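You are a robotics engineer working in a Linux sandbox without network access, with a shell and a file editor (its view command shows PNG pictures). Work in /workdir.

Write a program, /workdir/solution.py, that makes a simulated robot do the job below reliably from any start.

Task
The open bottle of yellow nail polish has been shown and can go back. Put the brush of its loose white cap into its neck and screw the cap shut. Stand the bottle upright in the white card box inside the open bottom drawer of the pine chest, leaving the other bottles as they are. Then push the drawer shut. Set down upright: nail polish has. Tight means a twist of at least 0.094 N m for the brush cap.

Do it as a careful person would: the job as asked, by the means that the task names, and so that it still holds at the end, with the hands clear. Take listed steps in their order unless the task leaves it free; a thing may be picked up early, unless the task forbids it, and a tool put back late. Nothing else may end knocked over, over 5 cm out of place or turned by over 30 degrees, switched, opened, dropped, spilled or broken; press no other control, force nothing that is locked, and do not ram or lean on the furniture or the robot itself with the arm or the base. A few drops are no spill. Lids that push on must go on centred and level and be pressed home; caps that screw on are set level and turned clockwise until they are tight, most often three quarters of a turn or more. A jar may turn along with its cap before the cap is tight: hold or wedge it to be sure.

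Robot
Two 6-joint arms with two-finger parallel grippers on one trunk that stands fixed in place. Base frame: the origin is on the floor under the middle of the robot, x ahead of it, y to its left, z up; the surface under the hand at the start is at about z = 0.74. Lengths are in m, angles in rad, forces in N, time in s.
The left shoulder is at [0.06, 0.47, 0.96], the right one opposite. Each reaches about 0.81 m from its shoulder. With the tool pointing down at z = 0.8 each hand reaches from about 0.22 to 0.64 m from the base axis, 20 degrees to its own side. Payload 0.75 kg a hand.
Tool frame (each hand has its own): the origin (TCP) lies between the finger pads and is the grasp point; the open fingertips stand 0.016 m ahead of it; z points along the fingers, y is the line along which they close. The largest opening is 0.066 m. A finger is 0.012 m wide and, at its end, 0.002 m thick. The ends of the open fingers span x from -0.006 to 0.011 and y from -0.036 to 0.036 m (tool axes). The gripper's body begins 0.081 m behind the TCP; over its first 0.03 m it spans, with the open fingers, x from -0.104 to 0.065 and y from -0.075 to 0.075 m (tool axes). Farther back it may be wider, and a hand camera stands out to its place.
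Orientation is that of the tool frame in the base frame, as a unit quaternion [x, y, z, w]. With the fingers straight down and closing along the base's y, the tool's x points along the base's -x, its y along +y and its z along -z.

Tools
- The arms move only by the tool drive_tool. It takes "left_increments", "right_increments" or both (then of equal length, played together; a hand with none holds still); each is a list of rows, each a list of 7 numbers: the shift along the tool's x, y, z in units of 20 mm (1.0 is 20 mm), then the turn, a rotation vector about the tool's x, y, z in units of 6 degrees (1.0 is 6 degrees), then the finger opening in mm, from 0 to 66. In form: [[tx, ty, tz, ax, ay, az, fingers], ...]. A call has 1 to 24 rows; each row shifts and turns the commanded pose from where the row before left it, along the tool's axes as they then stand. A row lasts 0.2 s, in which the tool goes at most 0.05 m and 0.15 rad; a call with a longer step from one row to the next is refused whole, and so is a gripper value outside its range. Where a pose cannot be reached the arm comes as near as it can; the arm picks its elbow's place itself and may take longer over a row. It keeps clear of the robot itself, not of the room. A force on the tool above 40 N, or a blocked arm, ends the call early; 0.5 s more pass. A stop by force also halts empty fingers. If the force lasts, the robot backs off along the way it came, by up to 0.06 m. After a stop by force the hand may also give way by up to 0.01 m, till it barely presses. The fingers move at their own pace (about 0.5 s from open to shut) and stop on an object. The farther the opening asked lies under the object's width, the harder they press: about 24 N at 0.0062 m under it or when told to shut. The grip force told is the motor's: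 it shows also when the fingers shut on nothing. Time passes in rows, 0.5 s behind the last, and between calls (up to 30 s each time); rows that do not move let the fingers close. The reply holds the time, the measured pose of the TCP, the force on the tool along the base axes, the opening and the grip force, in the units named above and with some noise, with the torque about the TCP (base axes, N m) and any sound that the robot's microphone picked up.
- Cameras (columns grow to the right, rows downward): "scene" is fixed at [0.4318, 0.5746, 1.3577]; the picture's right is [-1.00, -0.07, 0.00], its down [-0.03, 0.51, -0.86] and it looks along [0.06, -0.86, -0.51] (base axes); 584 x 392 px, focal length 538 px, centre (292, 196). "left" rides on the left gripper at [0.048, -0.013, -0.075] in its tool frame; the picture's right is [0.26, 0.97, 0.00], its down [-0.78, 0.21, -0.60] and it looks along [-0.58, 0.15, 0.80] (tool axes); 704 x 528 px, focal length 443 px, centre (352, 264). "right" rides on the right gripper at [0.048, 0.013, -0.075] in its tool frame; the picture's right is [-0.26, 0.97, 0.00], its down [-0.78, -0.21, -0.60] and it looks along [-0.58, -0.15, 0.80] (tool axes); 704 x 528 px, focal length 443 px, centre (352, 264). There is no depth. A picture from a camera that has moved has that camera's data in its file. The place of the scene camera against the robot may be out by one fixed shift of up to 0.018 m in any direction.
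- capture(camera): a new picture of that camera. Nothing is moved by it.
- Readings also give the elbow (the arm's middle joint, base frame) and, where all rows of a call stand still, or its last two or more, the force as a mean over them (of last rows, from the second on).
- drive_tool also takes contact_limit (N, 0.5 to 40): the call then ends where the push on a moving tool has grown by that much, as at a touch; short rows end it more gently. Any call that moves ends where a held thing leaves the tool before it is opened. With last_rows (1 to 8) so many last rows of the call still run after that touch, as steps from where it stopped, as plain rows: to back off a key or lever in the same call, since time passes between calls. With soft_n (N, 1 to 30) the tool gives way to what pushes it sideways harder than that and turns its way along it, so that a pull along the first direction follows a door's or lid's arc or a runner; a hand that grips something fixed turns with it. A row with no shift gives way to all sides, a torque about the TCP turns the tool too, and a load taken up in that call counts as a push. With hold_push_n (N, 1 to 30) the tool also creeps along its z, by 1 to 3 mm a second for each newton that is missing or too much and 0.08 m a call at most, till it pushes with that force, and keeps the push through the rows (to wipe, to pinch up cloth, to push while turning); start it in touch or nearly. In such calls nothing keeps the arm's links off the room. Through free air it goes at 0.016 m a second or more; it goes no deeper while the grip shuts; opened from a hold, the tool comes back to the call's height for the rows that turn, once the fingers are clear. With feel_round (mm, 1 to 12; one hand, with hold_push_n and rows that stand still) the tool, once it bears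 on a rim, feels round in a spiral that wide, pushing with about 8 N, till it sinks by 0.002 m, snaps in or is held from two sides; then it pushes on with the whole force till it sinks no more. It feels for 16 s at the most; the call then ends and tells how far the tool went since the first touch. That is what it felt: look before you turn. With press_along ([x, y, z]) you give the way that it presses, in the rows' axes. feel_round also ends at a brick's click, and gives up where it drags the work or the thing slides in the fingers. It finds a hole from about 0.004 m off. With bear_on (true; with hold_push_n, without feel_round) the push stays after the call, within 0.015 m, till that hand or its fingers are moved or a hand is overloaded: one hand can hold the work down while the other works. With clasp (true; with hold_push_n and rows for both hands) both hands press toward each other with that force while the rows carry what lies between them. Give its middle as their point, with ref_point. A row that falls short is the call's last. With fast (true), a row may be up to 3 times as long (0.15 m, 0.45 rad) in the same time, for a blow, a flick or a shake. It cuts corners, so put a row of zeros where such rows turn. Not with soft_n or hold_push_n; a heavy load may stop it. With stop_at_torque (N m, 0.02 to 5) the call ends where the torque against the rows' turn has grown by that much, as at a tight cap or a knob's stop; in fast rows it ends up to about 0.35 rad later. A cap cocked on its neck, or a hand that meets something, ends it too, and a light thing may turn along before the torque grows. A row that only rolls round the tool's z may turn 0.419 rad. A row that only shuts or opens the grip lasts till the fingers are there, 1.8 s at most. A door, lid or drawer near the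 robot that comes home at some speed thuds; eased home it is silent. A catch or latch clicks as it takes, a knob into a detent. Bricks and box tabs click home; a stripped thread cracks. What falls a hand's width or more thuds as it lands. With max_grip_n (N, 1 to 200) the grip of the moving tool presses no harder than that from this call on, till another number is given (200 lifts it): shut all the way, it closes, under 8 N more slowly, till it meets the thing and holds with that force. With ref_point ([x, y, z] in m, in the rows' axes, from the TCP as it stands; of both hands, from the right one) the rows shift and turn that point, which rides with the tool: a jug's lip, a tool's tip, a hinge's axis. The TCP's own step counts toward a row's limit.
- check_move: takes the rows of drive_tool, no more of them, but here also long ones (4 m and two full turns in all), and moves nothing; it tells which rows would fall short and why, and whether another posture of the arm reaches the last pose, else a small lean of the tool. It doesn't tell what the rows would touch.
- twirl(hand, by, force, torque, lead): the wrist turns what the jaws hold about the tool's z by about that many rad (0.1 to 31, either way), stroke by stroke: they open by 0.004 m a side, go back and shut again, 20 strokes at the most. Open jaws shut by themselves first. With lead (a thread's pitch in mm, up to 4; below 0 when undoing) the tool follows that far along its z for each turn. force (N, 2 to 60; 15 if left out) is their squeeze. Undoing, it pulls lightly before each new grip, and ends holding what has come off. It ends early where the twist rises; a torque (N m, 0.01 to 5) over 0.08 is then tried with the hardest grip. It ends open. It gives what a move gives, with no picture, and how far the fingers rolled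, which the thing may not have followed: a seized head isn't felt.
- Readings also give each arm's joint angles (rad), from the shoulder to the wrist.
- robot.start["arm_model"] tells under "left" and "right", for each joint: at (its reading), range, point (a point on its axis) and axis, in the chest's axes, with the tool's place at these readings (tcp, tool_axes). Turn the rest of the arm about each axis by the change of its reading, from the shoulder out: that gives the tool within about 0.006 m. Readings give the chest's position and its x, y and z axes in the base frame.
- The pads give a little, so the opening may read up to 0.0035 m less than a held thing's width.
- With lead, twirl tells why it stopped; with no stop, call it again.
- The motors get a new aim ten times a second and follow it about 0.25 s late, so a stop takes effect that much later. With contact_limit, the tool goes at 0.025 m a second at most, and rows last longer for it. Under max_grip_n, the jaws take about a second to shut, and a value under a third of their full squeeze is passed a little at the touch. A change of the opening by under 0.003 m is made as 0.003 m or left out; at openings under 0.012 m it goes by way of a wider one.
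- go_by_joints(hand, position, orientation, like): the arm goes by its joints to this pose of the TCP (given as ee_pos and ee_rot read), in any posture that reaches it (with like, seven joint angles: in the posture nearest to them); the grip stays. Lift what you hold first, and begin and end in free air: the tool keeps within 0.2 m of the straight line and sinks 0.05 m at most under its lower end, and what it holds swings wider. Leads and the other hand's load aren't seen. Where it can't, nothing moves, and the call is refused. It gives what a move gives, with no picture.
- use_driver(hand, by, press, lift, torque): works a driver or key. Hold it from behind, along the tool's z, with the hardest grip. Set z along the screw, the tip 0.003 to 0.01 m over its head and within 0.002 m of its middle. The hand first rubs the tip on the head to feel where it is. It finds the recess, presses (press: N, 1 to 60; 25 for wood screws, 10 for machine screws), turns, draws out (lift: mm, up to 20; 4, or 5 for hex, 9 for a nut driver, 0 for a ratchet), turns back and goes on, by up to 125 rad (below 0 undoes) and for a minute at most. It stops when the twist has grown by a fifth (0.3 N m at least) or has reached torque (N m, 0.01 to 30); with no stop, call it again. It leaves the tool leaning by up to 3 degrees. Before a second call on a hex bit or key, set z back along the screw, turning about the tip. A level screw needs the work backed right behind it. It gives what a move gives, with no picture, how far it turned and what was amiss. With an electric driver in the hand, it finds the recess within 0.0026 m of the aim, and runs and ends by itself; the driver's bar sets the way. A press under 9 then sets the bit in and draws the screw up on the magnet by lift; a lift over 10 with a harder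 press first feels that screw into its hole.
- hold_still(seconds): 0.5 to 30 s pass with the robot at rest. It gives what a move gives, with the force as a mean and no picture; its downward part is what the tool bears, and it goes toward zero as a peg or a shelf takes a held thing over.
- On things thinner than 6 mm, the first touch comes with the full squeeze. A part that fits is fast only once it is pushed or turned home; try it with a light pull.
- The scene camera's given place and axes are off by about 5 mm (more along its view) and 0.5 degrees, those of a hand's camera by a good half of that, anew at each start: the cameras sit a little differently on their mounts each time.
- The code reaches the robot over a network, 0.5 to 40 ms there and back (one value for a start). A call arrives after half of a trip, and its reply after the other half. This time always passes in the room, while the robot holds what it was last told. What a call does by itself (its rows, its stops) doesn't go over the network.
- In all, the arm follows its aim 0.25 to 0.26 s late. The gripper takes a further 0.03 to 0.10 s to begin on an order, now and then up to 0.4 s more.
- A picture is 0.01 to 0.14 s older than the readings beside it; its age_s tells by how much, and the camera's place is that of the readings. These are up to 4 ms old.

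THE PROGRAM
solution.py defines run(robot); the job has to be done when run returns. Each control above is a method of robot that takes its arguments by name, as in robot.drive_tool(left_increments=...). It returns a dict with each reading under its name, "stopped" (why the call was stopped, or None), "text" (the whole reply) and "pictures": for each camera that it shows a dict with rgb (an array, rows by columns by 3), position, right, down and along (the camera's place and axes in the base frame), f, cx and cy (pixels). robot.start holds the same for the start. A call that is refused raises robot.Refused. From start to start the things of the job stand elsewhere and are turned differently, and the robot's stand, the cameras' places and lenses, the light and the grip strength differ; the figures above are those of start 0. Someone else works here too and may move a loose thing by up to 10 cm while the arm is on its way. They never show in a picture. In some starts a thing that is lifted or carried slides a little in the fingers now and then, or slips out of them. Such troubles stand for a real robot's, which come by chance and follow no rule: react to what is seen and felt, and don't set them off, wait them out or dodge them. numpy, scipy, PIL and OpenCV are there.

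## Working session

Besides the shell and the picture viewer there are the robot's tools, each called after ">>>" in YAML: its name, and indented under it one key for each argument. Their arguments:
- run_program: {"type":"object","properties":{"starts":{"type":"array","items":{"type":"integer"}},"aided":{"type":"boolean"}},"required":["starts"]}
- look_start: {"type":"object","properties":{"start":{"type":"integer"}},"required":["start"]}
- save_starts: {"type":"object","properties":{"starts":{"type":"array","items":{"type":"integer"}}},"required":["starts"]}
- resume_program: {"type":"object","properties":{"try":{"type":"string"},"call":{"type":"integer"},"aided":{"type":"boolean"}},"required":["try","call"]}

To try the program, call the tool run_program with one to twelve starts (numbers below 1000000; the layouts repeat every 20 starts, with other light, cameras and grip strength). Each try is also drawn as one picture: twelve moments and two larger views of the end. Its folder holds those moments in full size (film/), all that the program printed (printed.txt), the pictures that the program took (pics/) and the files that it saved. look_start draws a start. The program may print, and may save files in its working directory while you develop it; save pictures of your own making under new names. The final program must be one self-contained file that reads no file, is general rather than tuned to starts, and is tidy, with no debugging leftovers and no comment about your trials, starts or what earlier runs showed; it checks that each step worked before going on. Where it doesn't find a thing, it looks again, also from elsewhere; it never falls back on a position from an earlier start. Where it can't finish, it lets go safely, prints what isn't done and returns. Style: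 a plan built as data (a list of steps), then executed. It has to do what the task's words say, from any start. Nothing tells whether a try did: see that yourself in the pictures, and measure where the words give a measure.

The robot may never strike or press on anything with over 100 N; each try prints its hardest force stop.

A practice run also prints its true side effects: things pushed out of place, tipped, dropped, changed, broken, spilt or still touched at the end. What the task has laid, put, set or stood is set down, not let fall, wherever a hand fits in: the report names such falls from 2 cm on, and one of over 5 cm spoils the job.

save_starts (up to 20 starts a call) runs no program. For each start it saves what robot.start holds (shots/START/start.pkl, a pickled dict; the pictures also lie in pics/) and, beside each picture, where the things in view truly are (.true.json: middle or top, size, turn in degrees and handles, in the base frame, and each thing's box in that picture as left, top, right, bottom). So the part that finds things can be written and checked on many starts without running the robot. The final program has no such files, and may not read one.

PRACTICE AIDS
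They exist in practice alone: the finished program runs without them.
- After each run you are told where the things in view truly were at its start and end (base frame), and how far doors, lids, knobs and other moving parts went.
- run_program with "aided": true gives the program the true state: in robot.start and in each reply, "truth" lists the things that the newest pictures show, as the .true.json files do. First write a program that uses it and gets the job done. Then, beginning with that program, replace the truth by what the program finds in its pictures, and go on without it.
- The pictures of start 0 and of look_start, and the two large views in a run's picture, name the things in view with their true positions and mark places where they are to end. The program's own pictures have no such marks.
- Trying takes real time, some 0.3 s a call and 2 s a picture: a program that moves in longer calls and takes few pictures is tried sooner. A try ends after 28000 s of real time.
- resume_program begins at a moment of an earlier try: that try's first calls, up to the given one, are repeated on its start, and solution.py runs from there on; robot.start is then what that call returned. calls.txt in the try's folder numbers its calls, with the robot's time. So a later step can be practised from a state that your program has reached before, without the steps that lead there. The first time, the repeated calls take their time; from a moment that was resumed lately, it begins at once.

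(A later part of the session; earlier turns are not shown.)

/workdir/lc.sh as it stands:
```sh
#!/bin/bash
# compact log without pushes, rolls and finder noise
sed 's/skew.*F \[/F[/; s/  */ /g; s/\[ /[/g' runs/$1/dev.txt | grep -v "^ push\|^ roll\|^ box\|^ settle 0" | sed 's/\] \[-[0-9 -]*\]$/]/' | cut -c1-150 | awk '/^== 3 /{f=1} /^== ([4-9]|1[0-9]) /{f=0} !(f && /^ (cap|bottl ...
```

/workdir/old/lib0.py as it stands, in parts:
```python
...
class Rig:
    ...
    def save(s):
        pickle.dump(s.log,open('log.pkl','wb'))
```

>>> run_program:
  starts: [202,203,206]
  aided: true

```text
start 202: the program ran to its end; ended at 588 s after 308 calls; force stops 0; side effects: none; picture: runs/039_start202/film.png
truly, at the start (base frame, m): nail polish bottle middle [0.275, 0.09, 0.765], turned 34.0 degrees; white card box top [0.485, -0.152, 0.802], turned -93.0 degrees; bottom drawer middle [0.593, -0.198, 0.831], slid to 0.253 (shut 0.0, open 0.27); brush cap middle [0.28, 0.05, 0.769], turned -90.0 degrees; swatch plate middle [0.4, 0.09, 0.745], turned -90.0 degrees; brush cap middle [0.467, -0.229, 0.84], turned -94.0 degrees; brush cap middle [0.495, -0.221, 0.84], turned -94.0 degrees; buffing block middle [0.48, 0.09, 0.752], turned -86.0 degrees; brush cap middle [0.502, -0.075, 0.84], turned -94.0 degrees; brush cap middle [0.495, -0.312, 0.836], turned -60.0 degrees; nail polish bottle middle [0.467, -0.229, 0.827], turned -94.0 degrees; brush cap middle [0.542, -0.216, 0.843], turned -98.0 degrees; nail polish bottle middle [0.495, -0.221, 0.827], turned -94.0 degrees; brush cap middle [0.531, -0.269, 0.833], turned -120.0 degrees; brush cap middle [0.539, -0.244, 0.833], turned -50.0 degrees; brush cap middle [0.545, -0.161, 0.843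], turned -80.0 degrees
truly, at the end (base frame, m): nail polish bottle middle [0.741, -0.137, 0.827], turned -100.0 degrees; bottom drawer middle [0.846, -0.198, 0.831], slid to -0.0 (shut 0.0, open 0.27); nail dryer middle [0.522, 0.29, 0.802], turned -90.0 degrees; swatch plate middle [0.4, 0.09, 0.745], turned -90.0 degrees; practice nail middle [0.41, -0.45, 0.753], turned -90.0 degrees; brush cap middle [0.52, -0.445, 0.78], turned -90.0 degrees; buffing block middle [0.48, 0.09, 0.752], turned -86.0 degrees; practice nail middle [0.41, -0.51, 0.753], turned -90.0 degrees; top coat bottle middle [0.52, -0.445, 0.765], turned -90.0 degrees; brush cap middle [0.59, -0.445, 0.78], turned -90.0 degrees; practice nail middle [0.41, -0.57, 0.753], turned -90.0 degrees; gel polish bottle middle [0.59, -0.445, 0.765], turned -90.0 degrees
truly, parts that move: bottom drawer slides from 0 (shut) to 270 (open) mm: 253 at the start, -0 to 253 on the way, -0 at the end; nail dryer switch turns from -11 (shut) to 11 (open) degrees: -11 at the start, -11 to -11 on the way, -11 at the end
STOP stopped in row 19 (right hand): the force on the tool changed by as much as was asked; the commanded pose now lies on the row's line, as far along as the tool got
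Could not push the drawer shut: the drawer's front is not flush with the chest
STOP stopped in row 22 (right hand): the force on the tool changed by as much as was asked; the commanded pose now lies on the row's line, as far along as the tool got
The bottle is shut tight and stands in the card box, and the drawer is shut.
END call 308 t 588.2

start 203: the program ran to its end; ended at 600 s after 335 calls; force stops 0; side effects: none; picture: runs/039_start203/film.png
truly, at the start (base frame, m): nail polish bottle middle [0.323, -0.094, 0.765], turned 21.0 degrees; white card box top [0.485, -0.202, 0.802], turned -93.0 degrees; bottom drawer middle [0.593, -0.248, 0.831], slid to 0.253 (shut 0.0, open 0.27); brush cap middle [0.495, -0.362, 0.836], turned -60.0 degrees; brush cap middle [0.467, -0.279, 0.84], turned -94.0 degrees; brush cap middle [0.495, -0.271, 0.84], turned -94.0 degrees; brush cap middle [0.28, 0.0, 0.769], turned -90.0 degrees; brush cap middle [0.531, -0.319, 0.833], turned -120.0 degrees; brush cap middle [0.544, -0.362, 0.833], turned -90.0 degrees; brush cap middle [0.539, -0.294, 0.833], turned -50.0 degrees; brush cap middle [0.542, -0.266, 0.843], turned -98.0 degrees; nail polish bottle middle [0.495, -0.362, 0.823], turned -60.0 degrees; brush cap middle [0.557, -0.313, 0.833], turned -90.0 degrees; nail polish bottle middle [0.467, -0.279, 0.827], turned -94.0 degrees; brush cap middle [0.576, -0.344, 0.834], turned -90.0 degrees; nail polish bottle middle [0.495, -0.271, 0.827], turned -94.0 degrees
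truly, at the end (base frame, m): nail polish bottle middle [0.742, -0.178, 0.827], turned -98.0 degrees; bottom drawer middle [0.846, -0.248, 0.831], slid to -0.0 (shut 0.0, open 0.27); brush cap middle [0.44, 0.365, 0.779], turned -90.0 degrees; brush cap middle [0.41, 0.42, 0.779], turned -90.0 degrees; settled polish bottle middle [0.44, 0.365, 0.765], turned -90.0 degrees; settled polish bottle middle [0.41, 0.42, 0.765], turned -90.0 degrees; face cloth middle [0.252, 0.538, 0.743], its own corners [[0.13, 0.64, 0.744], [0.148, 0.424, 0.743], [0.367, 0.44, 0.743], [0.35, 0.657, 0.743]], 100% lying open; nail dryer middle [0.522, 0.24, 0.802], turned -90.0 degrees; practice nail middle [0.41, -0.5, 0.753], turned -90.0 degrees; nail dryer switch middle [0.555, 0.19, 0.758], turned to -11.0 degrees (shut -11.0, open 11.0); swatch plate middle [0.4, 0.04, 0.745], turned -90.0 degrees; mixer cup middle [0.582, 0.46, 0.796], turned to 0.0 degrees (shut 0.0, open 360.0); polish mixer middle [0.57, 0.46, 0.761], turned -90.0 degrees; practice nail middle [0.41, -0.56, 0.753], turned -90.0 degrees; buffing block middle [0.48, 0.04, 0.752], turned -86.0 degrees
truly, parts that move: bottom drawer slides from 0 (shut) to 270 (open) mm: 253 at the start, -0 to 253 on the way, -0 at the end; dryer fan turns from 0 (shut) to 360 (open) degrees: 0 at the start, 0 to 0 on the way, 0 at the end; mix key slides from 0 (shut) to 2 (open) mm: -0 at the start, -0 to -0 on the way, -0 at the end; nail dryer switch turns from -11 (shut) to 11 (open) degrees: -11 at the start, -11 to -11 on the way, -11 at the end; mixer cup turns from 0 (shut) to 360 (open) degrees: 0 at the start, 0 to 0 on the way, 0 at the end
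STOP stopped in row 18 (right hand): the force on the tool changed by as much as was asked; the commanded pose now lies on the row's line, as far along as the tool got
Could not push the drawer shut: the drawer's front is not flush with the chest
STOP stopped in row 20 (right hand): the force on the tool changed by as much as was asked; the commanded pose now lies on the row's line, as far along as the tool got
The bottle is shut tight and stands in the card box, and the drawer is shut.
END call 335 t 600.5

start 206: the program ran to its end; ended at 506 s after 363 calls; force stops 0; side effects: none; picture: runs/039_start206/film.png
truly, at the start (base frame, m): nail polish bottle middle [0.398, -0.026, 0.765], turned 155.0 degrees; bottom drawer middle [0.643, -0.248, 0.831], slid to 0.253 (shut 0.0, open 0.27); brush cap middle [0.33, 0.0, 0.769], turned -90.0 degrees; brush cap middle [0.545, -0.362, 0.836], turned -60.0 degrees; nail polish bottle middle [0.545, -0.362, 0.823], turned -60.0 degrees; brush cap middle [0.545, -0.271, 0.84], turned -94.0 degrees; brush cap middle [0.594, -0.362, 0.833], turned -90.0 degrees; brush cap middle [0.581, -0.319, 0.833], turned -120.0 degrees; swatch plate middle [0.45, 0.04, 0.745], turned -90.0 degrees; brush cap middle [0.589, -0.294, 0.833], turned -50.0 degrees; brush cap middle [0.607, -0.313, 0.833], turned -90.0 degrees; brush cap middle [0.592, -0.266, 0.843], turned -98.0 degrees; brush cap middle [0.626, -0.344, 0.834], turned -90.0 degrees; nail polish bottle middle [0.594, -0.362, 0.821], turned -90.0 degrees; nail polish bottle middle [0.581, -0.319, 0.822], turned -120.0 degrees; brush cap middle [0.65, -0.378, 0.838], turned -90.0 degrees
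truly, at the end (base frame, m): nail polish bottle middle [0.343, -0.011, 0.765], turned -152.0 degrees; bottom drawer middle [0.643, -0.248, 0.831], slid to 0.253 (shut 0.0, open 0.27); brush cap middle [0.46, 0.42, 0.779], turned -90.0 degrees; brush cap middle [0.49, 0.365, 0.779], turned -90.0 degrees; brush cap middle [0.545, -0.271, 0.84], turned -94.0 degrees; settled polish bottle middle [0.46, 0.42, 0.765], turned -90.0 degrees; settled polish bottle middle [0.49, 0.365, 0.765], turned -90.0 degrees; brush cap middle [0.545, -0.362, 0.836], turned -60.0 degrees; face cloth middle [0.302, 0.538, 0.743], its own corners [[0.18, 0.64, 0.744], [0.198, 0.424, 0.743], [0.417, 0.44, 0.743], [0.4, 0.657, 0.743]], 100% lying open; brush cap middle [0.581, -0.319, 0.833], turned -120.0 degrees; brush cap middle [0.592, -0.266, 0.843], turned -98.0 degrees; brush cap middle [0.589, -0.294, 0.833], turned -50.0 degrees; brush cap middle [0.594, -0.362, 0.833], turned -90.0 degrees; brush cap middle [0.595, -0.211, 0.843], turned -80.0 degrees; brush cap middle [0.552, -0.125, 0.84], turned -94.0 degrees; brush cap middle [0.605, -0.239, 0.843], turned -90.0 degrees
truly, parts that move: bottom drawer slides from 0 (shut) to 270 (open) mm: 253 at the start, 253 to 253 on the way, 253 at the end; mix key slides from 0 (shut) to 2 (open) mm: -0 at the start, -0 to -0 on the way, -0 at the end; dryer fan turns from 0 (shut) to 360 (open) degrees: 0 at the start, 0 to 0 on the way, 0 at the end
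Could not screw the cap down: the cap is not seen where it should be
Could not lift the bottle: the cap is not seen where it should be
Could not lift the bottle: the cap is not seen where it should be
Could not lift the bottle: the cap is not seen where it should be
Could not lift the bottle: the cap is not seen where it should be
Not done: lift the bottle; hold the bottle with the left hand; tighten the cap; take the bottle back; stand the bottle in the card box; see that the bottle stands in the box; push the drawer shut; take the hands away
END call 363 t 506.2
```

```bash
cd /workdir && ./lc.sh 039_start206 | awk '/^== 7 /{f=1} f' | head -110
```

```text
== 7 pick up the cap: call 25 t 33.2
 look 7 call 29 r [326.6 -2.5 862.5] yaw 14 w 44.1 F[1. 1.2 -0.7] Tz -0.05 G 0 | B[398 -26 765] y155.0 t0 C[330 0 769] y-90.0 t0
 cap 0.99 [329.4 -2. 800.3] rel [-3. -0.4 62.2] lean 0.5 yaw 0
 settle 2 [-0.4 1.7 4. ] -> [0.5 -0.8 -1.3]
 look 8 call 34 r [329.2 -0.8 831.7] yaw 14 w 44.1 F[-6.5 -10.4 -0.3] Tz 0.02 G 0 | B[398 -26 765] y155.0 t0 C[330 0 769] y-90.0 t0
 cap 0.93 [329.8 -1.4 800.1] rel [-0.5 -0.4 31.6] lean 0.1 yaw 0
 settle 6 [0.5 1.8 0.2] -> [-0.4 0.3 0.1]
 look 9 call 43 r [330.1 -1.8 789.9] yaw 14 w 44.1 F[1.1 2.9 0.7] Tz 0.02 G 0 | B[398 -26 765] y155.0 t0 C[330 0 769] y-90.0 t0
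 cap 0.90 [330.2 -1. 800.1] rel [-0.3 0.8 -10.2] lean 0.1 yaw 0
 look 10 call 47 r [330.4 -3.3 857.8] yaw 14 w 16.8 F[-4.1 -6.4 -3.5] Tz 0.10 G 20 | B[398 -26 765] y155.0 t0 C[331 -2 837] y-91.0 t1
 cap 0.90 [330.6 -3.1 868.3] rel [-0.2 0. -10.5] lean 1.4 yaw 0
== 8 put the brush into the neck: call 47 t 63.3
 look 11 call 51 r [394.2 -30. 864.5] yaw 21 w 16.8 F[-5.9 -6.6 -1.9] Tz 0.00 G 20 | B[398 -26 765] y155.0 t0 C[395 -29 844] y-84.0 t1
 cap 0.92 [394.5 -29.8 875. ] rel [-0.3 0. -10.5] lean 0.9 yaw 7
 bottle 0.91 [397.4 -27.2 741.1] rel [-4.4 1.5 123.4] lean 0.3 yaw 155
 look 12 call 54 r [398.2 -26.5 851.1] yaw 21 w 16.8 F[-1.1 -1.3 -0.8] Tz -0.03 G 20 | B[398 -26 765] y155.0 t0 C[398 -25 831] y-84.0 t0
 cap 0.90 [398.4 -26.5 861.6] rel [-0.3 0. -10.5] lean 0.1 yaw 7
 bottle 0.89 [398.4 -27.4 741.2] rel [0.8 -2.4 109.8] lean 0.0 yaw 155
 settle 2 [1. -0.1 1.5] -> [0.3 -0.2 0.2]
 look 13 call 59 r [398.5 -26.3 841.7] yaw 21 w 16.8 F[4.4 5.5 1.3] Tz -0.01 G 20 | B[398 -26 765] y155.0 t0 C[399 -25 821] y-84.0 t0
 cap 0.86 [398.7 -26.3 852.2] rel [-0.3 0. -10.5] lean 0.1 yaw 7
 bottle 0.91 [398.3 -27.2 741.5] rel [1.2 -1.9 100.2] lean 0.0 yaw 155
 look 14 call 62 r [397.4 -27.4 836.4] yaw 21 w 16.8 F[2.3 3.7 0. ] Tz 0.01 G 20 | B[398 -26 765] y155.0 t0 C[398 -27 816] y-84.0 t1
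 cap 0.82 [397.8 -27.3 846.8] rel [-0.3 -0. -10.4] lean 0.6 yaw 7
 bottle 0.86 [398. -27. 741.8] rel [-0.9 -0.3 94.6] lean 0.0 yaw 155
 settle 2 [0.8 1. -5.1] -> [0.2 -0. 0.5]
 look 15 call 66 r [398.1 -26.4 831. ] yaw 21 w 16.8 F[-2.9 -4.3 -1.7] Tz -0.01 G 20 | B[398 -26 765] y155.0 t0 C[398 -25 811] y-84.0 t0
 cap 0.88 [398.4 -26.4 841.3] rel [-0.4 -0. -10.3] lean 0.3 yaw 7
 bottle 0.88 [398.1 -27.3 741.2] rel [1.3 -1.5 89.7] lean 0.0 yaw 155
 look 16 call 69 r [397.4 -27.1 824. ] yaw 21 w 16.8 F[6.5 7.3 1.2] Tz 0.00 G 20 | B[398 -26 765] y155.0 t0 C[397 -26 804] y-84.0 t1
 cap 0.89 [397.7 -27. 834.4] rel [-0.3 -0. -10.4] lean 0.6 yaw 7
 bottle 0.94 [398. -27.1 741.5] rel [-0.5 -0.4 82.5] lean 0.1 yaw 155
== 9 set the cap on the neck: call 69 t 89.7
 settle 8 [-0.5 -0.4 0.4] -> [-0.2 -0.2 0.6]
 look 17 call 80 r [398. -26.9 810.8] yaw 20 w 16.8 F[0.6 -0.3 -0.9] Tz 0.01 G 20 | B[398 -26 765] y154.0 t0 C[398 -26 790] y-85.0 t0
 cap 0.89 [398.3 -26.9 821.1] rel [-0.4 -0.1 -10.3] lean 0.2 yaw 6
 bottle 0.94 [397.6 -27.3 742. ] rel [1. -0.5 68.8] lean 0.1 yaw 154
 settle 9 [-0.6 -0.3 1. ] -> [0.3 -0. -0.2]
 look 18 call 91 r [396.9 -27.4 811.8] yaw 20 w 16.8 F[11.2 14.5 -0.5] Tz -0.03 G 20 | B[398 -26 765] y154.0 t0 C[397 -27 791] y-85.0 t0
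 cap 0.92 [397.3 -27.4 822.1] rel [-0.4 -0.1 -10.3] lean 0.4 yaw 6
 bottle 0.89 [397.7 -27.5 741.7] rel [-0.5 -0.6 70.1] lean 0.1 yaw 154
 settle 9 [0.5 -0. -0.3] -> [0.2 -0.1 -0.7]
 look 19 call 102 r [397.2 -27.3 812.2] yaw 20 w 16.8 F[3.9 3.8 -0.3] Tz 0.01 G 20 | B[398 -26 765] y154.0 t0 C[397 -26 792] y-85.0 t0
 cap 0.91 [397.6 -27.3 822.5] rel [-0.4 -0.1 -10.3] lean 0.4 yaw 6
 bottle 0.92 [397.7 -27.4 741.7] rel [-0.2 -0.7 70.5] lean 0.1 yaw 154
 look 20 call 105 r [397.4 -26.8 812.2] yaw 20 w 43.7 F[6.3 7.3 -0.9] Tz 0.00 G 0 | B[398 -26 765] y154.0 t0 C[397 -26 788] y-85.0 t6
 cap 0.81 [393.8 -26.1 818.9] rel [3.1 2. -6.7] lean 7.1 yaw 0
 bottle 0.91 [397.8 -27.4 741.5] rel [0.2 -1.2 70.7] lean 0.3 yaw 154
 settle 3 [-2.4 0.4 -3.3] -> [-0.1 0.2 -1. ]
 look 21 call 110 r [394.9 -26.8 810.2] yaw 20 w 43.7 F[-10.4 -12.2 -1.9] Tz 0.02 G 0 | B[398 -26 765] y154.0 t0 C[397 -26 788] y-85.0 t6
 cap 0.82 [393.5 -26.3 819.2] rel [1.1 1. -9. ] lean 7.2 yaw 0
 look 22 call 113 r [395.6 -26. 810.1] yaw 20 w 16.8 F[-0.7 0.6 -0.9] Tz 0.02 G 20 | B[397 -26 765] y154.0 t0 C[396 -25 789] y-84.0 t5
 cap 0.93 [394. -26.5 819.5] rel [1.6 0.1 -9.5] lean 5.3 yaw -0
 bottle 0.91 [397.8 -26.9 740.8] rel [-1.1 -2. 69.3] lean 0.3 yaw 154
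 settle 2 [-1.3 -1. -2.4] -> [0.2 -0.1 -1.6]
 look 23 call 118 r [398.4 -26. 812.7] yaw 20 w 16.8 F[3.4 2.8 1.1] Tz 0.01 G 20 | B[397 -25 765] y154.0 t0 C[398 -26 791] y-84.0 t0
 cap 0.95 [397.5 -26.4 822.4] rel [1.7 0.1 -9.6] lean 0.4 yaw -0
 bottle 0.87 [397.2 -25.9 742.7] rel [-4.4 -0.8 69.9] lean 0.3 yaw 153
 settle 10 [-0.7 0.4 0.5] -> [-0.8 1.1 1. ]
 look 24 call 130 r [398.2 -27.1 811.6] yaw 20 w 16.8 F[14.6 19.3 -2. ] Tz 0.00 G 20 | B[397 -25 765] y153.0 t0 C[398 -27 790] y-85.0 t1
 cap 0.90 [397.2 -27.6 821.4] rel [1.9 0.1 -9.7] lean 0.8 yaw -0
 bottle 0.89 [396.7 -26.2 743.1] rel [-4.3 0. 68.4] lean 0.3 yaw 153
 settle 10 [-0.9 1.3 1.8] -> [0. 0.2 -2.8]
 look 25 call 142 r [397.4 -26. 816.3] yaw 20 w 16.8 F[-3.1 -2.8 -0.2] Tz -0.02 G 20 | B[395 -26 765] y144.0 t0 C[397 -25 794] y-85.0 t2
 cap 0.87 [397.5 -26.3 825.6] rel [0.7 -0.2 -9.3] lean 2.0 yaw -0
 bottle 0.90 [395.1 -26.8 742.2] rel [-3.4 -1.4 74. ] lean 0.3 yaw 144
 settle 5 [-0. 1.6 2.4] -> [0.1 -0.2 -0.7]
 look 26 call 150 r [395.1 -26.3 813.8] yaw 20 w 16.8 F[2.5 1.4 -0.6] Tz -0.02 G 20 | B[395 -26 765] y143.0 t0 C[395 -26 792] y-85.0 t1
 cap 0.87 [395. -26.5 823. ] rel [0.6 -0.2 -9.2] lean 0.6 yaw -1
 bottle 0.89 [395.1 -26.9 742.4] rel [-3.8 -0.2 71.4] lean 0.3 yaw 143
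 look 27 call 153 r [394.6 -26.5 812.3] yaw 20 w 43.7 F[4.1 6.5 -0.6] Tz -0.03 G 0 | B[395 -26 765] y143.0 t0 C[393 -25 788] y-75.0 t10
 cap 0.74 [388.1 -23.8 818.5] rel [5.6 4.7 -6. ] lean 9.1 yaw 0
 bottle 0.89 [394.9 -26.7 742. ] rel [-4.1 0. 70.2] lean 0.2 yaw 143
 settle 10 [0.4 1.6 2.2] -> [-0.5 -0.4 -1.3]
 look 28 call 166 r [390.3 -23.5 810.1] yaw 19 w 43.7 F[2.6 3.8 0.1] Tz -0.01 G 0 | B[395 -26 765] y143.0 t0 C[393 -25 788] y-75.0 t10
 cap 0.83 [387.8 -24.1 818.8] rel [2.5 0.3 -8.7] lean 10.9 yaw 1
 settle 7 [-0.7 -1.3 -1.1] -> [-0. -0.2 -0.3]
 look 29 call 175 r [389.6 -24.6 809.4] yaw 19 w 43.7 F[-1.7 -3.1 -1.9] Tz 0.01 G 0 | B[395 -26 765] y143.0 t0 C[393 -25 788] y-75.0 t10
 cap 0.84 [387.9 -23.9 818.7] rel [1.4 1.2 -9.3] lean 10.6 yaw 1
 look 30 call 178 r [389.4 -25. 808.9] yaw 19 w 16.8 F[-4.3 -5.7 0.2] Tz 0.04 G 23 | B[394 -23 765] y144.0 t0 C[392 -24 789] y-74.0 t2
 cap 0.89 [391.4 -23.6 819.9] rel [-2.4 0.7 -11. ] lean 2.6 yaw 1
 bottle 0.91 [393.7 -24.2 742.6] rel [-4.5 -0.6 66.3] lean 0.2 yaw 144
 settle 4 [1.8 -0.3 2.9] -> [0.1 -0.2 -0.5]
 look 31 call 184 r [391.1 -25. 812.4] yaw 19 w 16.8 F[-1.8 -1.9 -1.7] Tz 0.03 G 23 | B[394 -23 765] y145.0 t0 C[393 -23 792] y-74.0 t0
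 cap 0.87 [393.3 -24. 823.5] rel [-2.1 0.6 -11.1] lean 0.2 yaw 1
 bottle 0.88 [393.7 -24.2 743.2] rel [-4.5 -2.9 69.1] lean 0.2 yaw 144
 look 32 call 187 r [391.1 -24.9 811.5] yaw 19 w 43.7 F[10.9 13.4 -0.4] Tz -0.00 G 0 | B[394 -23 765] y145.0 t0 C[393 -23 788] y-78.0 t8
 cap 0.78 [389.4 -22.3 819.2] rel [1. 3.3 -7.5] lean 8.2 yaw 0
 bottle 0.91 [394.2 -24. 741.9] rel [-4.9 -3. 69.4] lean 0.1 yaw 144
 settle 10 [-0.4 2.1 -2.2] -> [0.6 0.7 1.2]
 look 33 call 199 r [390.1 -23.6 808. ] yaw 18 w 43.7 F[7.7 10.8 -0.8] Tz -0.02 G 0 | B[394 -23 765] y145.0 t0 C[393 -23 788] y-78.0 t8
 cap 0.86 [389.3 -22.5 818.7] rel [0.4 1.3 -10.7] lean 8.1 yaw 0
 look 34 call 202 r [389.8 -24.1 808.3] yaw 18 w 16.8 F[-3.1 -4.2 -0.4] Tz 0.02 G 21 | B[394 -23 765] y145.0 t0 C[392 -23 789] y-78.0 t6
 cap 0.88 [389.1 -24.4 819.9] rel [0.8 -0. -11.6] lean 6.5 yaw -0
 bottle 0.89 [393.8 -23.8 741.4] rel [-3.7 -1. 66.9] lean 0.1 yaw 145
 settle 10 [0.5 -0.6 1.3] -> [0.4 0.3 1. ]
 look 35 call 215 r [392.8 -24.3 809.3] yaw 18 w 16.8 F[-6.2 -8.7 -2.9] Tz 0.04 G 20 | B[394 -22 765] y146.0 t0 C[393 -23 789] y-78.0 t0
 cap 0.93 [393.3 -24.4 820.9] rel [0.8 -0.1 -11.6] lean 0.3 yaw -0
 bottle 0.90 [393.8 -23.1 741.4] rel [-8.9 -0.1 67.4] lean 0.1 yaw 145
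 settle 8 [0.3 1.1 0.6] -> [0.2 -0. -0.3]
 look 36 call 225 r [393. -23.1 810.4] yaw 18 w 16.8 F[-4. -6. -2.2] Tz 0.02 G 21 | B[394 -22 765] y146.0 t0 C[394 -22 790] y-78.0 t1
 cap 0.91 [393.5 -23.2 822. ] rel [0.8 -0.1 -11.6] lean 0.5 yaw -1
 bottle 0.89 [393.5 -22.2 743. ] rel [-8. -0.3 66.9] lean 0.2 yaw 146
 settle 5 [-0.1 0.8 1.1] -> [-0.1 0.2 -1. ]
 look 37 call 232 r [393.1 -22.4 812.6] yaw 17 w 16.8 F[-5.7 -6.5 -1.8] Tz 0.00 G 20 | B[394 -21 765] y147.0 t0 C[394 -22 793] y-79.0 t1
 cap 0.94 [393.6 -22.5 824.2] rel [0.8 -0.1 -11.6] lean 0.4 yaw -1
 bottle 0.91 [393.5 -21.2 743. ] rel [-8.3 0. 69.1] lean 0.2 yaw 146
 settle 5 [-0.2 1.1 -1.1] -> [0.2 0.3 0.1]
 look 38 call 239 r [392.6 -21.6 811.3] yaw 17 w 16.8 F[11.1 13.8 0.2] Tz 0.03 G 20 | B[394 -21 765] y147.0 t0 C[393 -21 791] y-79.0 t1
 cap 0.93 [393. -21.8 823. ] rel [0.9 -0.1 -11.6] lean 0.9 yaw -1
```

```bash
cd /workdir && for s in 202 203; do awk '/^== 18 /{f=1} f' runs/039_start$s/dev.txt | cut -c1-130 | sed 's/  */ /g' | head -36; done
```

```text
== 18 push the drawer shut: call 248 t 373.0
 push [ 299.1 -299.6 1056. ] [2.5, 1.4, 2.9]
 push [ 299.3 -299.4 1055.8] [3.9, 2.5, 5.5]
 push [ 349.8 -255.6 1007.7] [2.9, -0.3, 5.9]
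 push [ 383.1 -253.6 879. ] [1.5, 0.7, -6.6]
 settle 0 [-0.4 0.4 -0.3] -> [-0.4 0.4 -0.3] [ -2 2 -41 -8 -3 11 -5 5 -7 -4 -3 4]
 push [ 393.7 -254.7 879.9] [-5.3, -7.3, 7.5]
 push [ 403.4 -253.9 880.9] [-16.8, -6.8, 8.0]
 push [ 413.8 -254.1 881. ] [-18.8, -9.4, 8.8]
 push [ 425.4 -254. 881. ] [-18.7, -8.4, 7.3]
 push [ 438.2 -254.1 881.1] [-18.9, -8.9, 10.2]
 push [ 449.9 -254.1 881.4] [-19.1, -9.8, 8.3]
 push [ 461.3 -254. 881.3] [-20.6, -8.8, 7.8]
 push [ 473.6 -254.1 881.5] [-21.3, -9.8, 8.1]
 push [ 485. -254.3 881.4] [-20.8, -8.7, 8.1]
 push [ 497.2 -254.4 881.7] [-22.1, -8.5, 7.5]
 push [ 510.4 -254.5 881.4] [-21.4, -10.5, 6.5]
 push [ 521.1 -254.2 881.6] [-21.9, -8.0, 6.2]
 push [ 534.5 -254.6 881.6] [-22.6, -8.4, 6.2]
 push [ 546.8 -254.8 881.8] [-24.4, -10.8, 6.4]
 push [ 557.1 -254.8 881.5] [-23.6, -8.5, 4.8]
 push [ 570.9 -255. 881.7] [-24.9, -9.1, 5.9]
 push [ 582.8 -255.1 881.6] [-22.9, -8.2, 5.1]
 push [ 594.8 -255.2 881.7] [-25.6, -9.5, 5.8]
 push [ 607.5 -255.4 881.6] [-25.8, -10.0, 5.9]
 push [ 616.4 -255.3 881.6] [1.8, 0.4, 0.0]
STOP stopped in row 19 (right hand): the force on the tool changed by as much as was asked; the commanded pose now lies on the row
 push [ 615.9 -255.5 880.9] [8.8, 4.3, -2.2]
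 push [ 545.9 -258.3 892.7] [0.9, 0.1, -2.7]
 push [ 476. -261.2 965.1] [-0.4, -1.4, -5.6]
 push [ 298.1 -299.5 1044.2] [-0.5, 1.7, -9.4]
 push [ 299.3 -300.5 1045.4] [2.4, 2.4, -5.4]
 push [ 372.1 -208.6 1015.2] [1.4, 1.1, -1.4]
 push [ 372. -208.6 1015.2] [1.8, 1.3, -2.1]
 look 44 call 280 r [ 372. -208.6 1015.2] yaw -0 w 65.9 skew [-1.7 1.8 0.6] F [ 1.8 1.3 -2.1] Tz 0.01 G 0 | 
 push [ 351.1 -198.8 983.1] [0.9, -1.8, -3.8]
== 18 push the drawer shut: call 274 t 382.8
 push [ 297.4 -299. 1056. ] [-2.0, -2.0, -4.2]
 push [ 297.5 -298.9 1056.1] [0.6, -0.7, 0.3]
 push [ 352.3 -305.7 1001.7] [9.3, 10.7, -5.6]
 push [ 383.4 -305.7 882.3] [2.8, 4.9, -6.3]
 push [ 381. -308.8 879.7] [-5.1, -2.8, -1.1]
 settle 1 [-2.9 -4.3 -1.9] -> [-0.5 -1.2 0.7] [ -2 2 -37 -1 -25 2 -2 3 -3 8 -1 1]
 push [ 394.8 -305.1 881.3] [-6.3, -4.2, 7.4]
 push [ 406.7 -305.4 881.3] [-7.2, -6.2, 7.0]
 push [ 415.9 -305.6 880.2] [-18.5, -6.9, 8.4]
 push [ 428.2 -305.2 879.1] [-19.0, -7.3, 9.8]
 push [ 439.8 -304.8 878.1] [-18.4, -6.2, 10.6]
 push [ 453.1 -304.7 877.8] [-20.5, -6.7, 8.9]
 push [ 460.4 -304.8 877.5] [0.2, 0.7, -0.1]
STOP stopped in row 18 (right hand): the force on the tool changed by as much as was asked; the commanded pose now lies on the row
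 push [ 460.4 -304.7 877.3] [-4.5, -2.6, -2.9]
 push [ 391.2 -304.2 890.5] [-3.8, -3.6, -2.8]
 push [ 322.2 -304.8 964.8] [-2.2, -4.7, -4.4]
 push [ 299.7 -300. 1048.3] [-3.9, -3.1, -8.2]
 push [ 300. -300.1 1050. ] [-5.2, -4.0, -6.7]
 push [ 216. -268.5 1015. ] [-0.5, 1.6, -3.2]
 push [ 216. -268.3 1015.2] [0.6, -1.6, -3.8]
 look 49 call 294 r [ 216. -268.3 1015.2] yaw -0 w 65.5 skew [-4. -3.1 2.7] F [ 0.6 -1.6 -3.8] Tz -0.03 G 0 | 
 push [ 195.8 -258.7 986.5] [0.9, -4.3, -3.4]
 push [ 195.8 -258.5 986.7] [1.0, -3.7, -3.6]
 look 50 call 297 r [ 195.8 -258.5 986.7] yaw -0 w 65.5 skew [-4. -3.1 2.7] F [ 1. -3.7 -3.6] Tz -0.02 G 0 | 
Could not push the drawer shut: the drawer's front is not flush with the chest
 push [ 195.8 -258.4 986.9] [1.3, -2.7, -3.0]
== 18 push the drawer shut: call 298 t 454.6
 push [ 195.2 -258.8 986.3] [-2.1, 5.6, -0.3]
 push [ 300.3 -299.8 1047.1] [-8.3, -5.6, -5.6]
 push [ 300.4 -299.8 1047.3] [5.3, 2.7, 2.3]
 push [ 300.3 -300. 1047.3] [1.5, 0.9, -0.7]
 push [ 350.4 -308.3 998.5] [9.1, 9.5, -5.6]
 push [ 431.4 -309.9 880.4] [2.0, 2.0, -0.8]
 settle 0 [-0.2 0.3 0. ] -> [-0.2 0.3 0. ] [ -2 4 -32 3 -10 10 -7 5 -7 1 -4 6]
```

```bash
cd /workdir && ./lc.sh 039_start206 | awk '/^== 7 /{f=1} f' | sed -n '111,200p'
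```

```text
 bottle 0.90 [393.6 -21.2 743. ] rel [-8.1 -1.1 67.9] lean 0.2 yaw 146
 look 39 call 242 r [392. -22.4 811.5] yaw 17 w 43.7 F[5. 5.5 0.4] Tz 0.03 G 0 | B[394 -21 765] y147.0 t0 C[394 -21 781] y-79.0 t0
 cap 0.85 [393.5 -21.5 813. ] rel [-1.5 0.4 -1.7] lean 0.3 yaw -0
 bottle 0.90 [393.6 -21.5 742.6] rel [-9.1 -0.6 68.3] lean 0.2 yaw 146
== 10 make room around the bottle: call 242 t 295.5
 look 40 call 247 r [393.8 -20.2 867.1] yaw 147 w 51.5 F[0.9 3.3 -0.9] Tz 0.02 G 0 | B[394 -21 765] y147.0 t0 C[394 -21 781] y-79.0 t0
 cap 0.97 [393. -21.5 811.8] rel [0. 1.8 55.3] lean 0.7 yaw -0
 bottle 0.82 [393.9 -21.5 741.9] rel [0.7 1.6 125.2] lean 1.0 yaw -124
 settle 2 [0.6 1.6 1.3] -> [-0.7 -0.4 -1.3]
 look 41 call 252 r [392.7 -22.3 828.5] yaw 145 w 51.5 F[-2.9 -4. -2.3] Tz 0.03 G 0 | B[394 -21 765] y147.0 t0 C[394 -21 781] y-79.0 t0
 cap 0.89 [392.5 -21.1 811.3] rel [-0.9 -0.8 17.2] lean 0.9 yaw -0
 bottle 0.90 [392.7 -22.4 742.7] rel [0. 0.7 85.8] lean 0.3 yaw -124
 look 42 call 261 r [328. -7.3 828.5] yaw 145 w 51.9 F[8.7 14. 0.9] Tz 0.07 G 0 | B[330 -8 765] y147.0 t0 C[330 -8 781] y-79.0 t0
 cap 0.91 [329.1 -8.6 812.1] rel [1.7 0.7 16.4] lean 0.9 yaw -0
 bottle 0.87 [328.9 -9.8 742.5] rel [2.6 2.4 86. ] lean 0.3 yaw -125
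== 11 screw the cap down: call 261 t 331.4
 settle 2 [0.4 0.5 3.1] -> [-0.2 -0.3 0.3]
 look 43 call 266 r [329.2 -8.4 801.9] yaw -140 w 51.9 F[1.5 3.7 -1.2] Tz 0.04 G 0 | B[330 -8 765] y147.0 t0 C[330 -8 781] y-79.0 t0
 cap 0.94 [328.8 -8.6 812.3] rel [-0.5 -0.1 -10.4] lean 1.0 yaw -0
 look 44 call 273 r [328.2 -9.3 802.6] yaw -100 w 16.8 F[1.1 2.3 0.2] Tz 0.05 G 24 | B[329 -11 766] y102.0 t1 C[329 -11 781] y-40.0 t1
 cap 0.80 [327.7 -10.5 812.8] rel [-1.4 -0.3 -10.2] lean 1.9 yaw 40
 bottle 0.80 [328.1 -12.4 742.6] rel [-2.1 0.7 60. ] lean 1.7 yaw 101
 settle 10 [-0.8 -3.1 -4.8] -> [-1.1 -1.7 -1.8]
 look 45 call 288 r [329. -8.5 804.4] yaw -140 w 44.1 F[4.1 7.3 0.6] Tz -0.05 G 0 | B[341 -12 765] y103.0 t0 C[341 -12 779] y-39.0 t0
 cap 0.26 [334.4 -11.3 807.9] rel [2.4 5.6 -3.5] lean 5.7 yaw 40
Could not screw the cap down: the cap is not seen where it should be
== 3 find the bottle and its cap: call 289 t 382.4
 look 46 call 294 r [301.1 -173. 1050.1] yaw 90 w 44.1 F[-1. -0.4 1.2] Tz -0.00 G 0 | B[341 -12 765] y103.0 t0 C[341 -12 779] y-39.0 t0
 bottle 0.77 [335.2 -19.9 745.4] rel [-210. -33.4 268.8] lean 0.3 yaw 9
 cap 0.98 [336.7 -15.7 806. ] rel [-202.3 -35. 208.5] lean 0.2 yaw 1
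== 9 set the cap on the neck: call 294 t 391.6
 look 47 call 298 r [336.6 -18.7 858.1] yaw 59 w 44.1 F[4.3 6.2 -0.9] Tz -0.07 G 0 | B[341 -12 765] y103.0 t0 C[341 -12 779] y-39.0 t0
 cap 0.96 [340. -13.5 810.5] rel [-6.5 -0.3 47.5] lean 1.0 yaw 0
 bottle 0.87 [339.2 -14.4 741.3] rel [-5.8 -0.3 116.7] lean 1.4 yaw 12
== 10 make room around the bottle: call 298 t 397.3
== 11 screw the cap down: call 298 t 397.3
 look 48 call 304 r [340.6 -12.3 863.2] yaw -141 w 44.1 F[8.6 13.9 0.9] Tz -0.02 G 0 | B[341 -12 765] y103.0 t0 C[341 -12 779] y-39.0 t0
 cap 0.94 [340.1 -12.6 810.2] rel [-0.3 0. 53. ] lean 0.7 yaw -0
 bottle 0.97 [340.8 -12.3 742.1] rel [1. 0.4 121.1] lean 0.5 yaw 12
 settle 1 [1.7 2.1 4.9] -> [0.8 0.8 0.2]
 look 49 call 308 r [338.9 -13.5 840.1] yaw -141 w 44.1 F[-4.1 -6.6 -0.7] Tz -0.03 G 0 | B[341 -12 765] y103.0 t0 C[341 -12 779] y-39.0 t0
 cap 0.93 [339.8 -13. 810.4] rel [1.3 0. 29.7] lean 0.2 yaw -0
 settle 7 [0.6 1.2 0.4] -> [0. 0.2 -0.3] [0 4 -38 -3 -18 6 -5 4 -7 2 -2 9]
 look 50 call 318 r [339.8 -13.1 800.7] yaw -142 w 44.1 F[2.2 3.3 -0.1] Tz -0.01 G 0 | B[341 -12 765] y103.0 t0 C[341 -12 779] y-39.0 t0
 cap 0.94 [340.1 -12.6 810.1] rel [0.6 -0.2 -9.4] lean 0.1 yaw -0
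 look 51 call 325 r [339.5 -15.6 799.5] yaw -102 w 16.8 F[-0.6 1.9 -0.6] Tz 0.00 G 21 | B[340 -14 765] y-51.0 t0 C[340 -14 778] y1.0 t0
 cap 0.90 [339.3 -15.4 809. ] rel [0.1 -0.1 -9.5] lean 0.4 yaw 40
 bottle 0.90 [339.8 -14.5 742.9] rel [1.5 -0.3 56.6] lean 0.1 yaw 38
== 12 lift the bottle: call 325 t 440.7
 settle 1 [0.4 0.8 4.5] -> [-2.1 -2.3 -1.8] [0 4 -42 -3 -14 6 -5 4 -7 2 -2 9]
 look 52 call 329 r [341. -14.1 815.1] yaw -102 w 16.8 F[8.2 12.6 0.7] Tz 0.03 G 21 | B[342 -12 781] y-52.0 t0 C[342 -12 794] y1.0 t0
 cap 0.89 [340.8 -13.9 824.6] rel [0.1 -0.1 -9.5] lean 0.2 yaw 39
 bottle 0.88 [341.4 -13.2 758.1] rel [1.4 -0.2 57. ] lean 0.2 yaw 38
 look 53 call 334 r [299.6 0.9 970.9] yaw 120 w 16.4 F[4. 6.8 0.5] Tz 0.01 G 22 | B[301 3 922] y170.0 t0 C[301 3 936] y-138.0 t0
 cap 0.40 [297.8 0.6 988.6] rel [-0.9 1.8 -17.7] lean 9.0 yaw -99
Could not lift the bottle: the cap is not seen where it should be
== 12 lift the bottle: call 335 t 459.6
 settle 2 [-1. 1.4 9.7] -> [-0.7 -1.6 -0.2]
 look 54 call 341 r [300.3 1.4 970.3] yaw 162 w 16.4 F[5. 8.3 6.4] Tz -0.03 G 22 | B[302 3 922] y-148.0 t0 C[302 3 935] y-96.0 t0
 cap 0.45 [297. 1.6 974.5] rel [-3.3 0.9 -4.1] lean 8.3 yaw -57
Could not lift the bottle: the cap is not seen where it should be
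== 12 lift the bottle: call 342 t 468.1
 settle 1 [1.2 1.9 11. ] -> [0.3 0. 3.5]
 look 55 call 347 r [299.4 0. 966.8] yaw 114 w 16.4 F[5.6 10.1 4.4] Tz -0.01 G 21 | B[300 1 918] y164.0 t0 C[300 1 931] y-143.0 t0
 cap 0.40 [297.5 2.5 968.6] rel [-3.1 0.8 -1.7] lean 3.9 yaw -104
Could not lift the bottle: the cap is not seen where it should be
== 12 lift the bottle: call 348 t 475.3
 look 56 call 352 r [298.6 -0.5 966.7] yaw 157 w 16.4 F[-3.4 -4.9 -1.1] Tz -0.05 G 21 | B[300 1 918] y-153.0 t0 C[300 1 931] y-101.0 t0
 cap 0.43 [295.1 -0.1 973. ] rel [-3.4 1. -6.3] lean 5.5 yaw -62
Could not lift the bottle: the cap is not seen where it should be
Not done: lift the bottle; hold the bottle with the left hand; tighten the cap; take the bottle back; stand the bottle in the card box; see that the b
END call 363 t 506.2
```

```bash
cd /workdir && cat mont.py; for s in 202 206; do ls runs/038_start$s/pics | grep png | tr '\n' ' ' | sed 's/_right.png/r/g; s/_left.png/l/g'; echo; done
```

```text
import sys
from PIL import Image
out=sys.argv[1]; cols=int(sys.argv[2]); sc=float(sys.argv[3]); fs=sys.argv[4:]
ims=[Image.open(f).convert('RGB') for f in fs]
w=int(max(i.width for i in ims)*sc);h=int(max(i.height for i in ims)*sc)
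W=Image.new('RGB',(w*cols,h*((len(ims)+cols-1)//cols)))
for k,i in enumerate(ims): W.paste(i.resize((int(i.width*sc),int(i.height*sc)),Image.LANCZOS),(w*(k%cols),h*(k//cols)))
W.save(out)
000l 000r 000_scene.png 006l 012r 015r 019r 022r 026r 030r 036l 041l 051l 056l 062l 066l 081l 084l 089l 093l 097l 101l 110l 114l 126l 129l 135l 138l 145l 148l 162l 175l 181l 184l 195r 198r 201r 207l 210l 216l 222l 227l 230l 233l 238l 241l 252l 255l 259l 262l 266l 276r 279r 282r 285r 289r 295l 298l 311l 322l 326l 329l 332l 338l 347r 353l 356l 359l 362l 369l 373l 379l 391l 396l 408l 411l 418l 421l 428l 432l 445l 457l 460l 467l 470l 477l 487l 500l 503l 506l 511l 517l 527l 536r 539r 544r 552r 556r 562r 567l 570l 574l 586r 590r 613r 619r 626r 630r 634r 638r 643r 674r 677r 708r 
000l 000r 000_scene.png 006l 012r 015r 019r 022r 026r 030r 035r 040r 056r 061r 066r 069r 078r 084r 087r 098r 102r 115r 118r 130r 139r 142r 149r 153r 156r 161r 164r 171r 174r 180r 184r 190r 198r 203r 207r 211r 222r 228r 232r 240r 243r 250r 254r 257r 263r 269r 279r 287r 295r 298r 308r 314l 317l 322l 335r 338r 341r 354r 363r 374r 379r 383r 387r 412r 426r 434r 438r 441r 444r 449r 491r 
```

View /workdir/runs/038_start202/film.png

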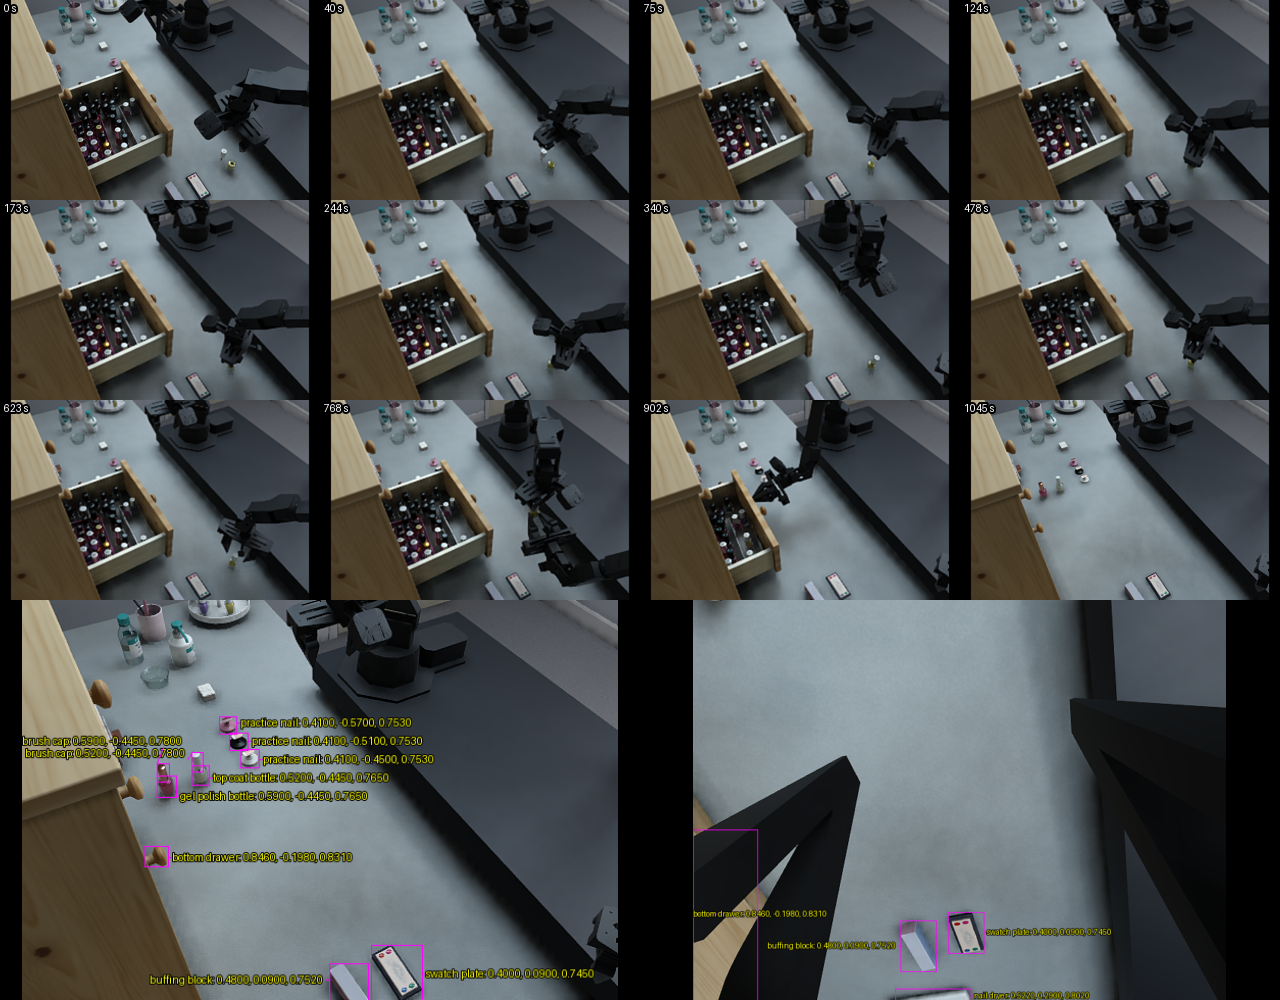

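```bash
cd /workdir && cat > m2.py <<'EOF'
import sys
from PIL import Image,ImageDraw
run=sys.argv[1];box=eval(sys.argv[2]);sc=float(sys.argv[3]);cols=int(sys.argv[4])
fs=[f"runs/{run}/pics/{t[:-1]}_{'left' if t[-1]=='l' else 'right'}.png" for t in sys.argv[5:]]
ims=[Image.open(f).convert('RGB').crop(box) for f in fs]
w,h=int(ims[0].width*sc),int(ims[0].height*sc)
W=Image.new('RGB',(w*cols,h*((len(ims)+cols-1)//cols)))
for k,(i,t) in enumerate(zip(ims,sys.argv[5:])):
    i=i.resize((w,h),Image.LANCZOS);ImageDraw.Draw(i).text((3,3),t,fill=(255,255,0));W.paste(i,(w*(k%cols),h*(k//cols)))
W.save('v/a.png')
EOF
python m2.py 038_start202 "(240,140,460,420)" 0.95 6 081l 084l 089l 093l 097l 101l 110l 114l 126l 129l 135l 138l 145l 148l 162l 175l 181l 184l 207l 210l 216l 222l 227l 230l
```

```text
(no output)
```

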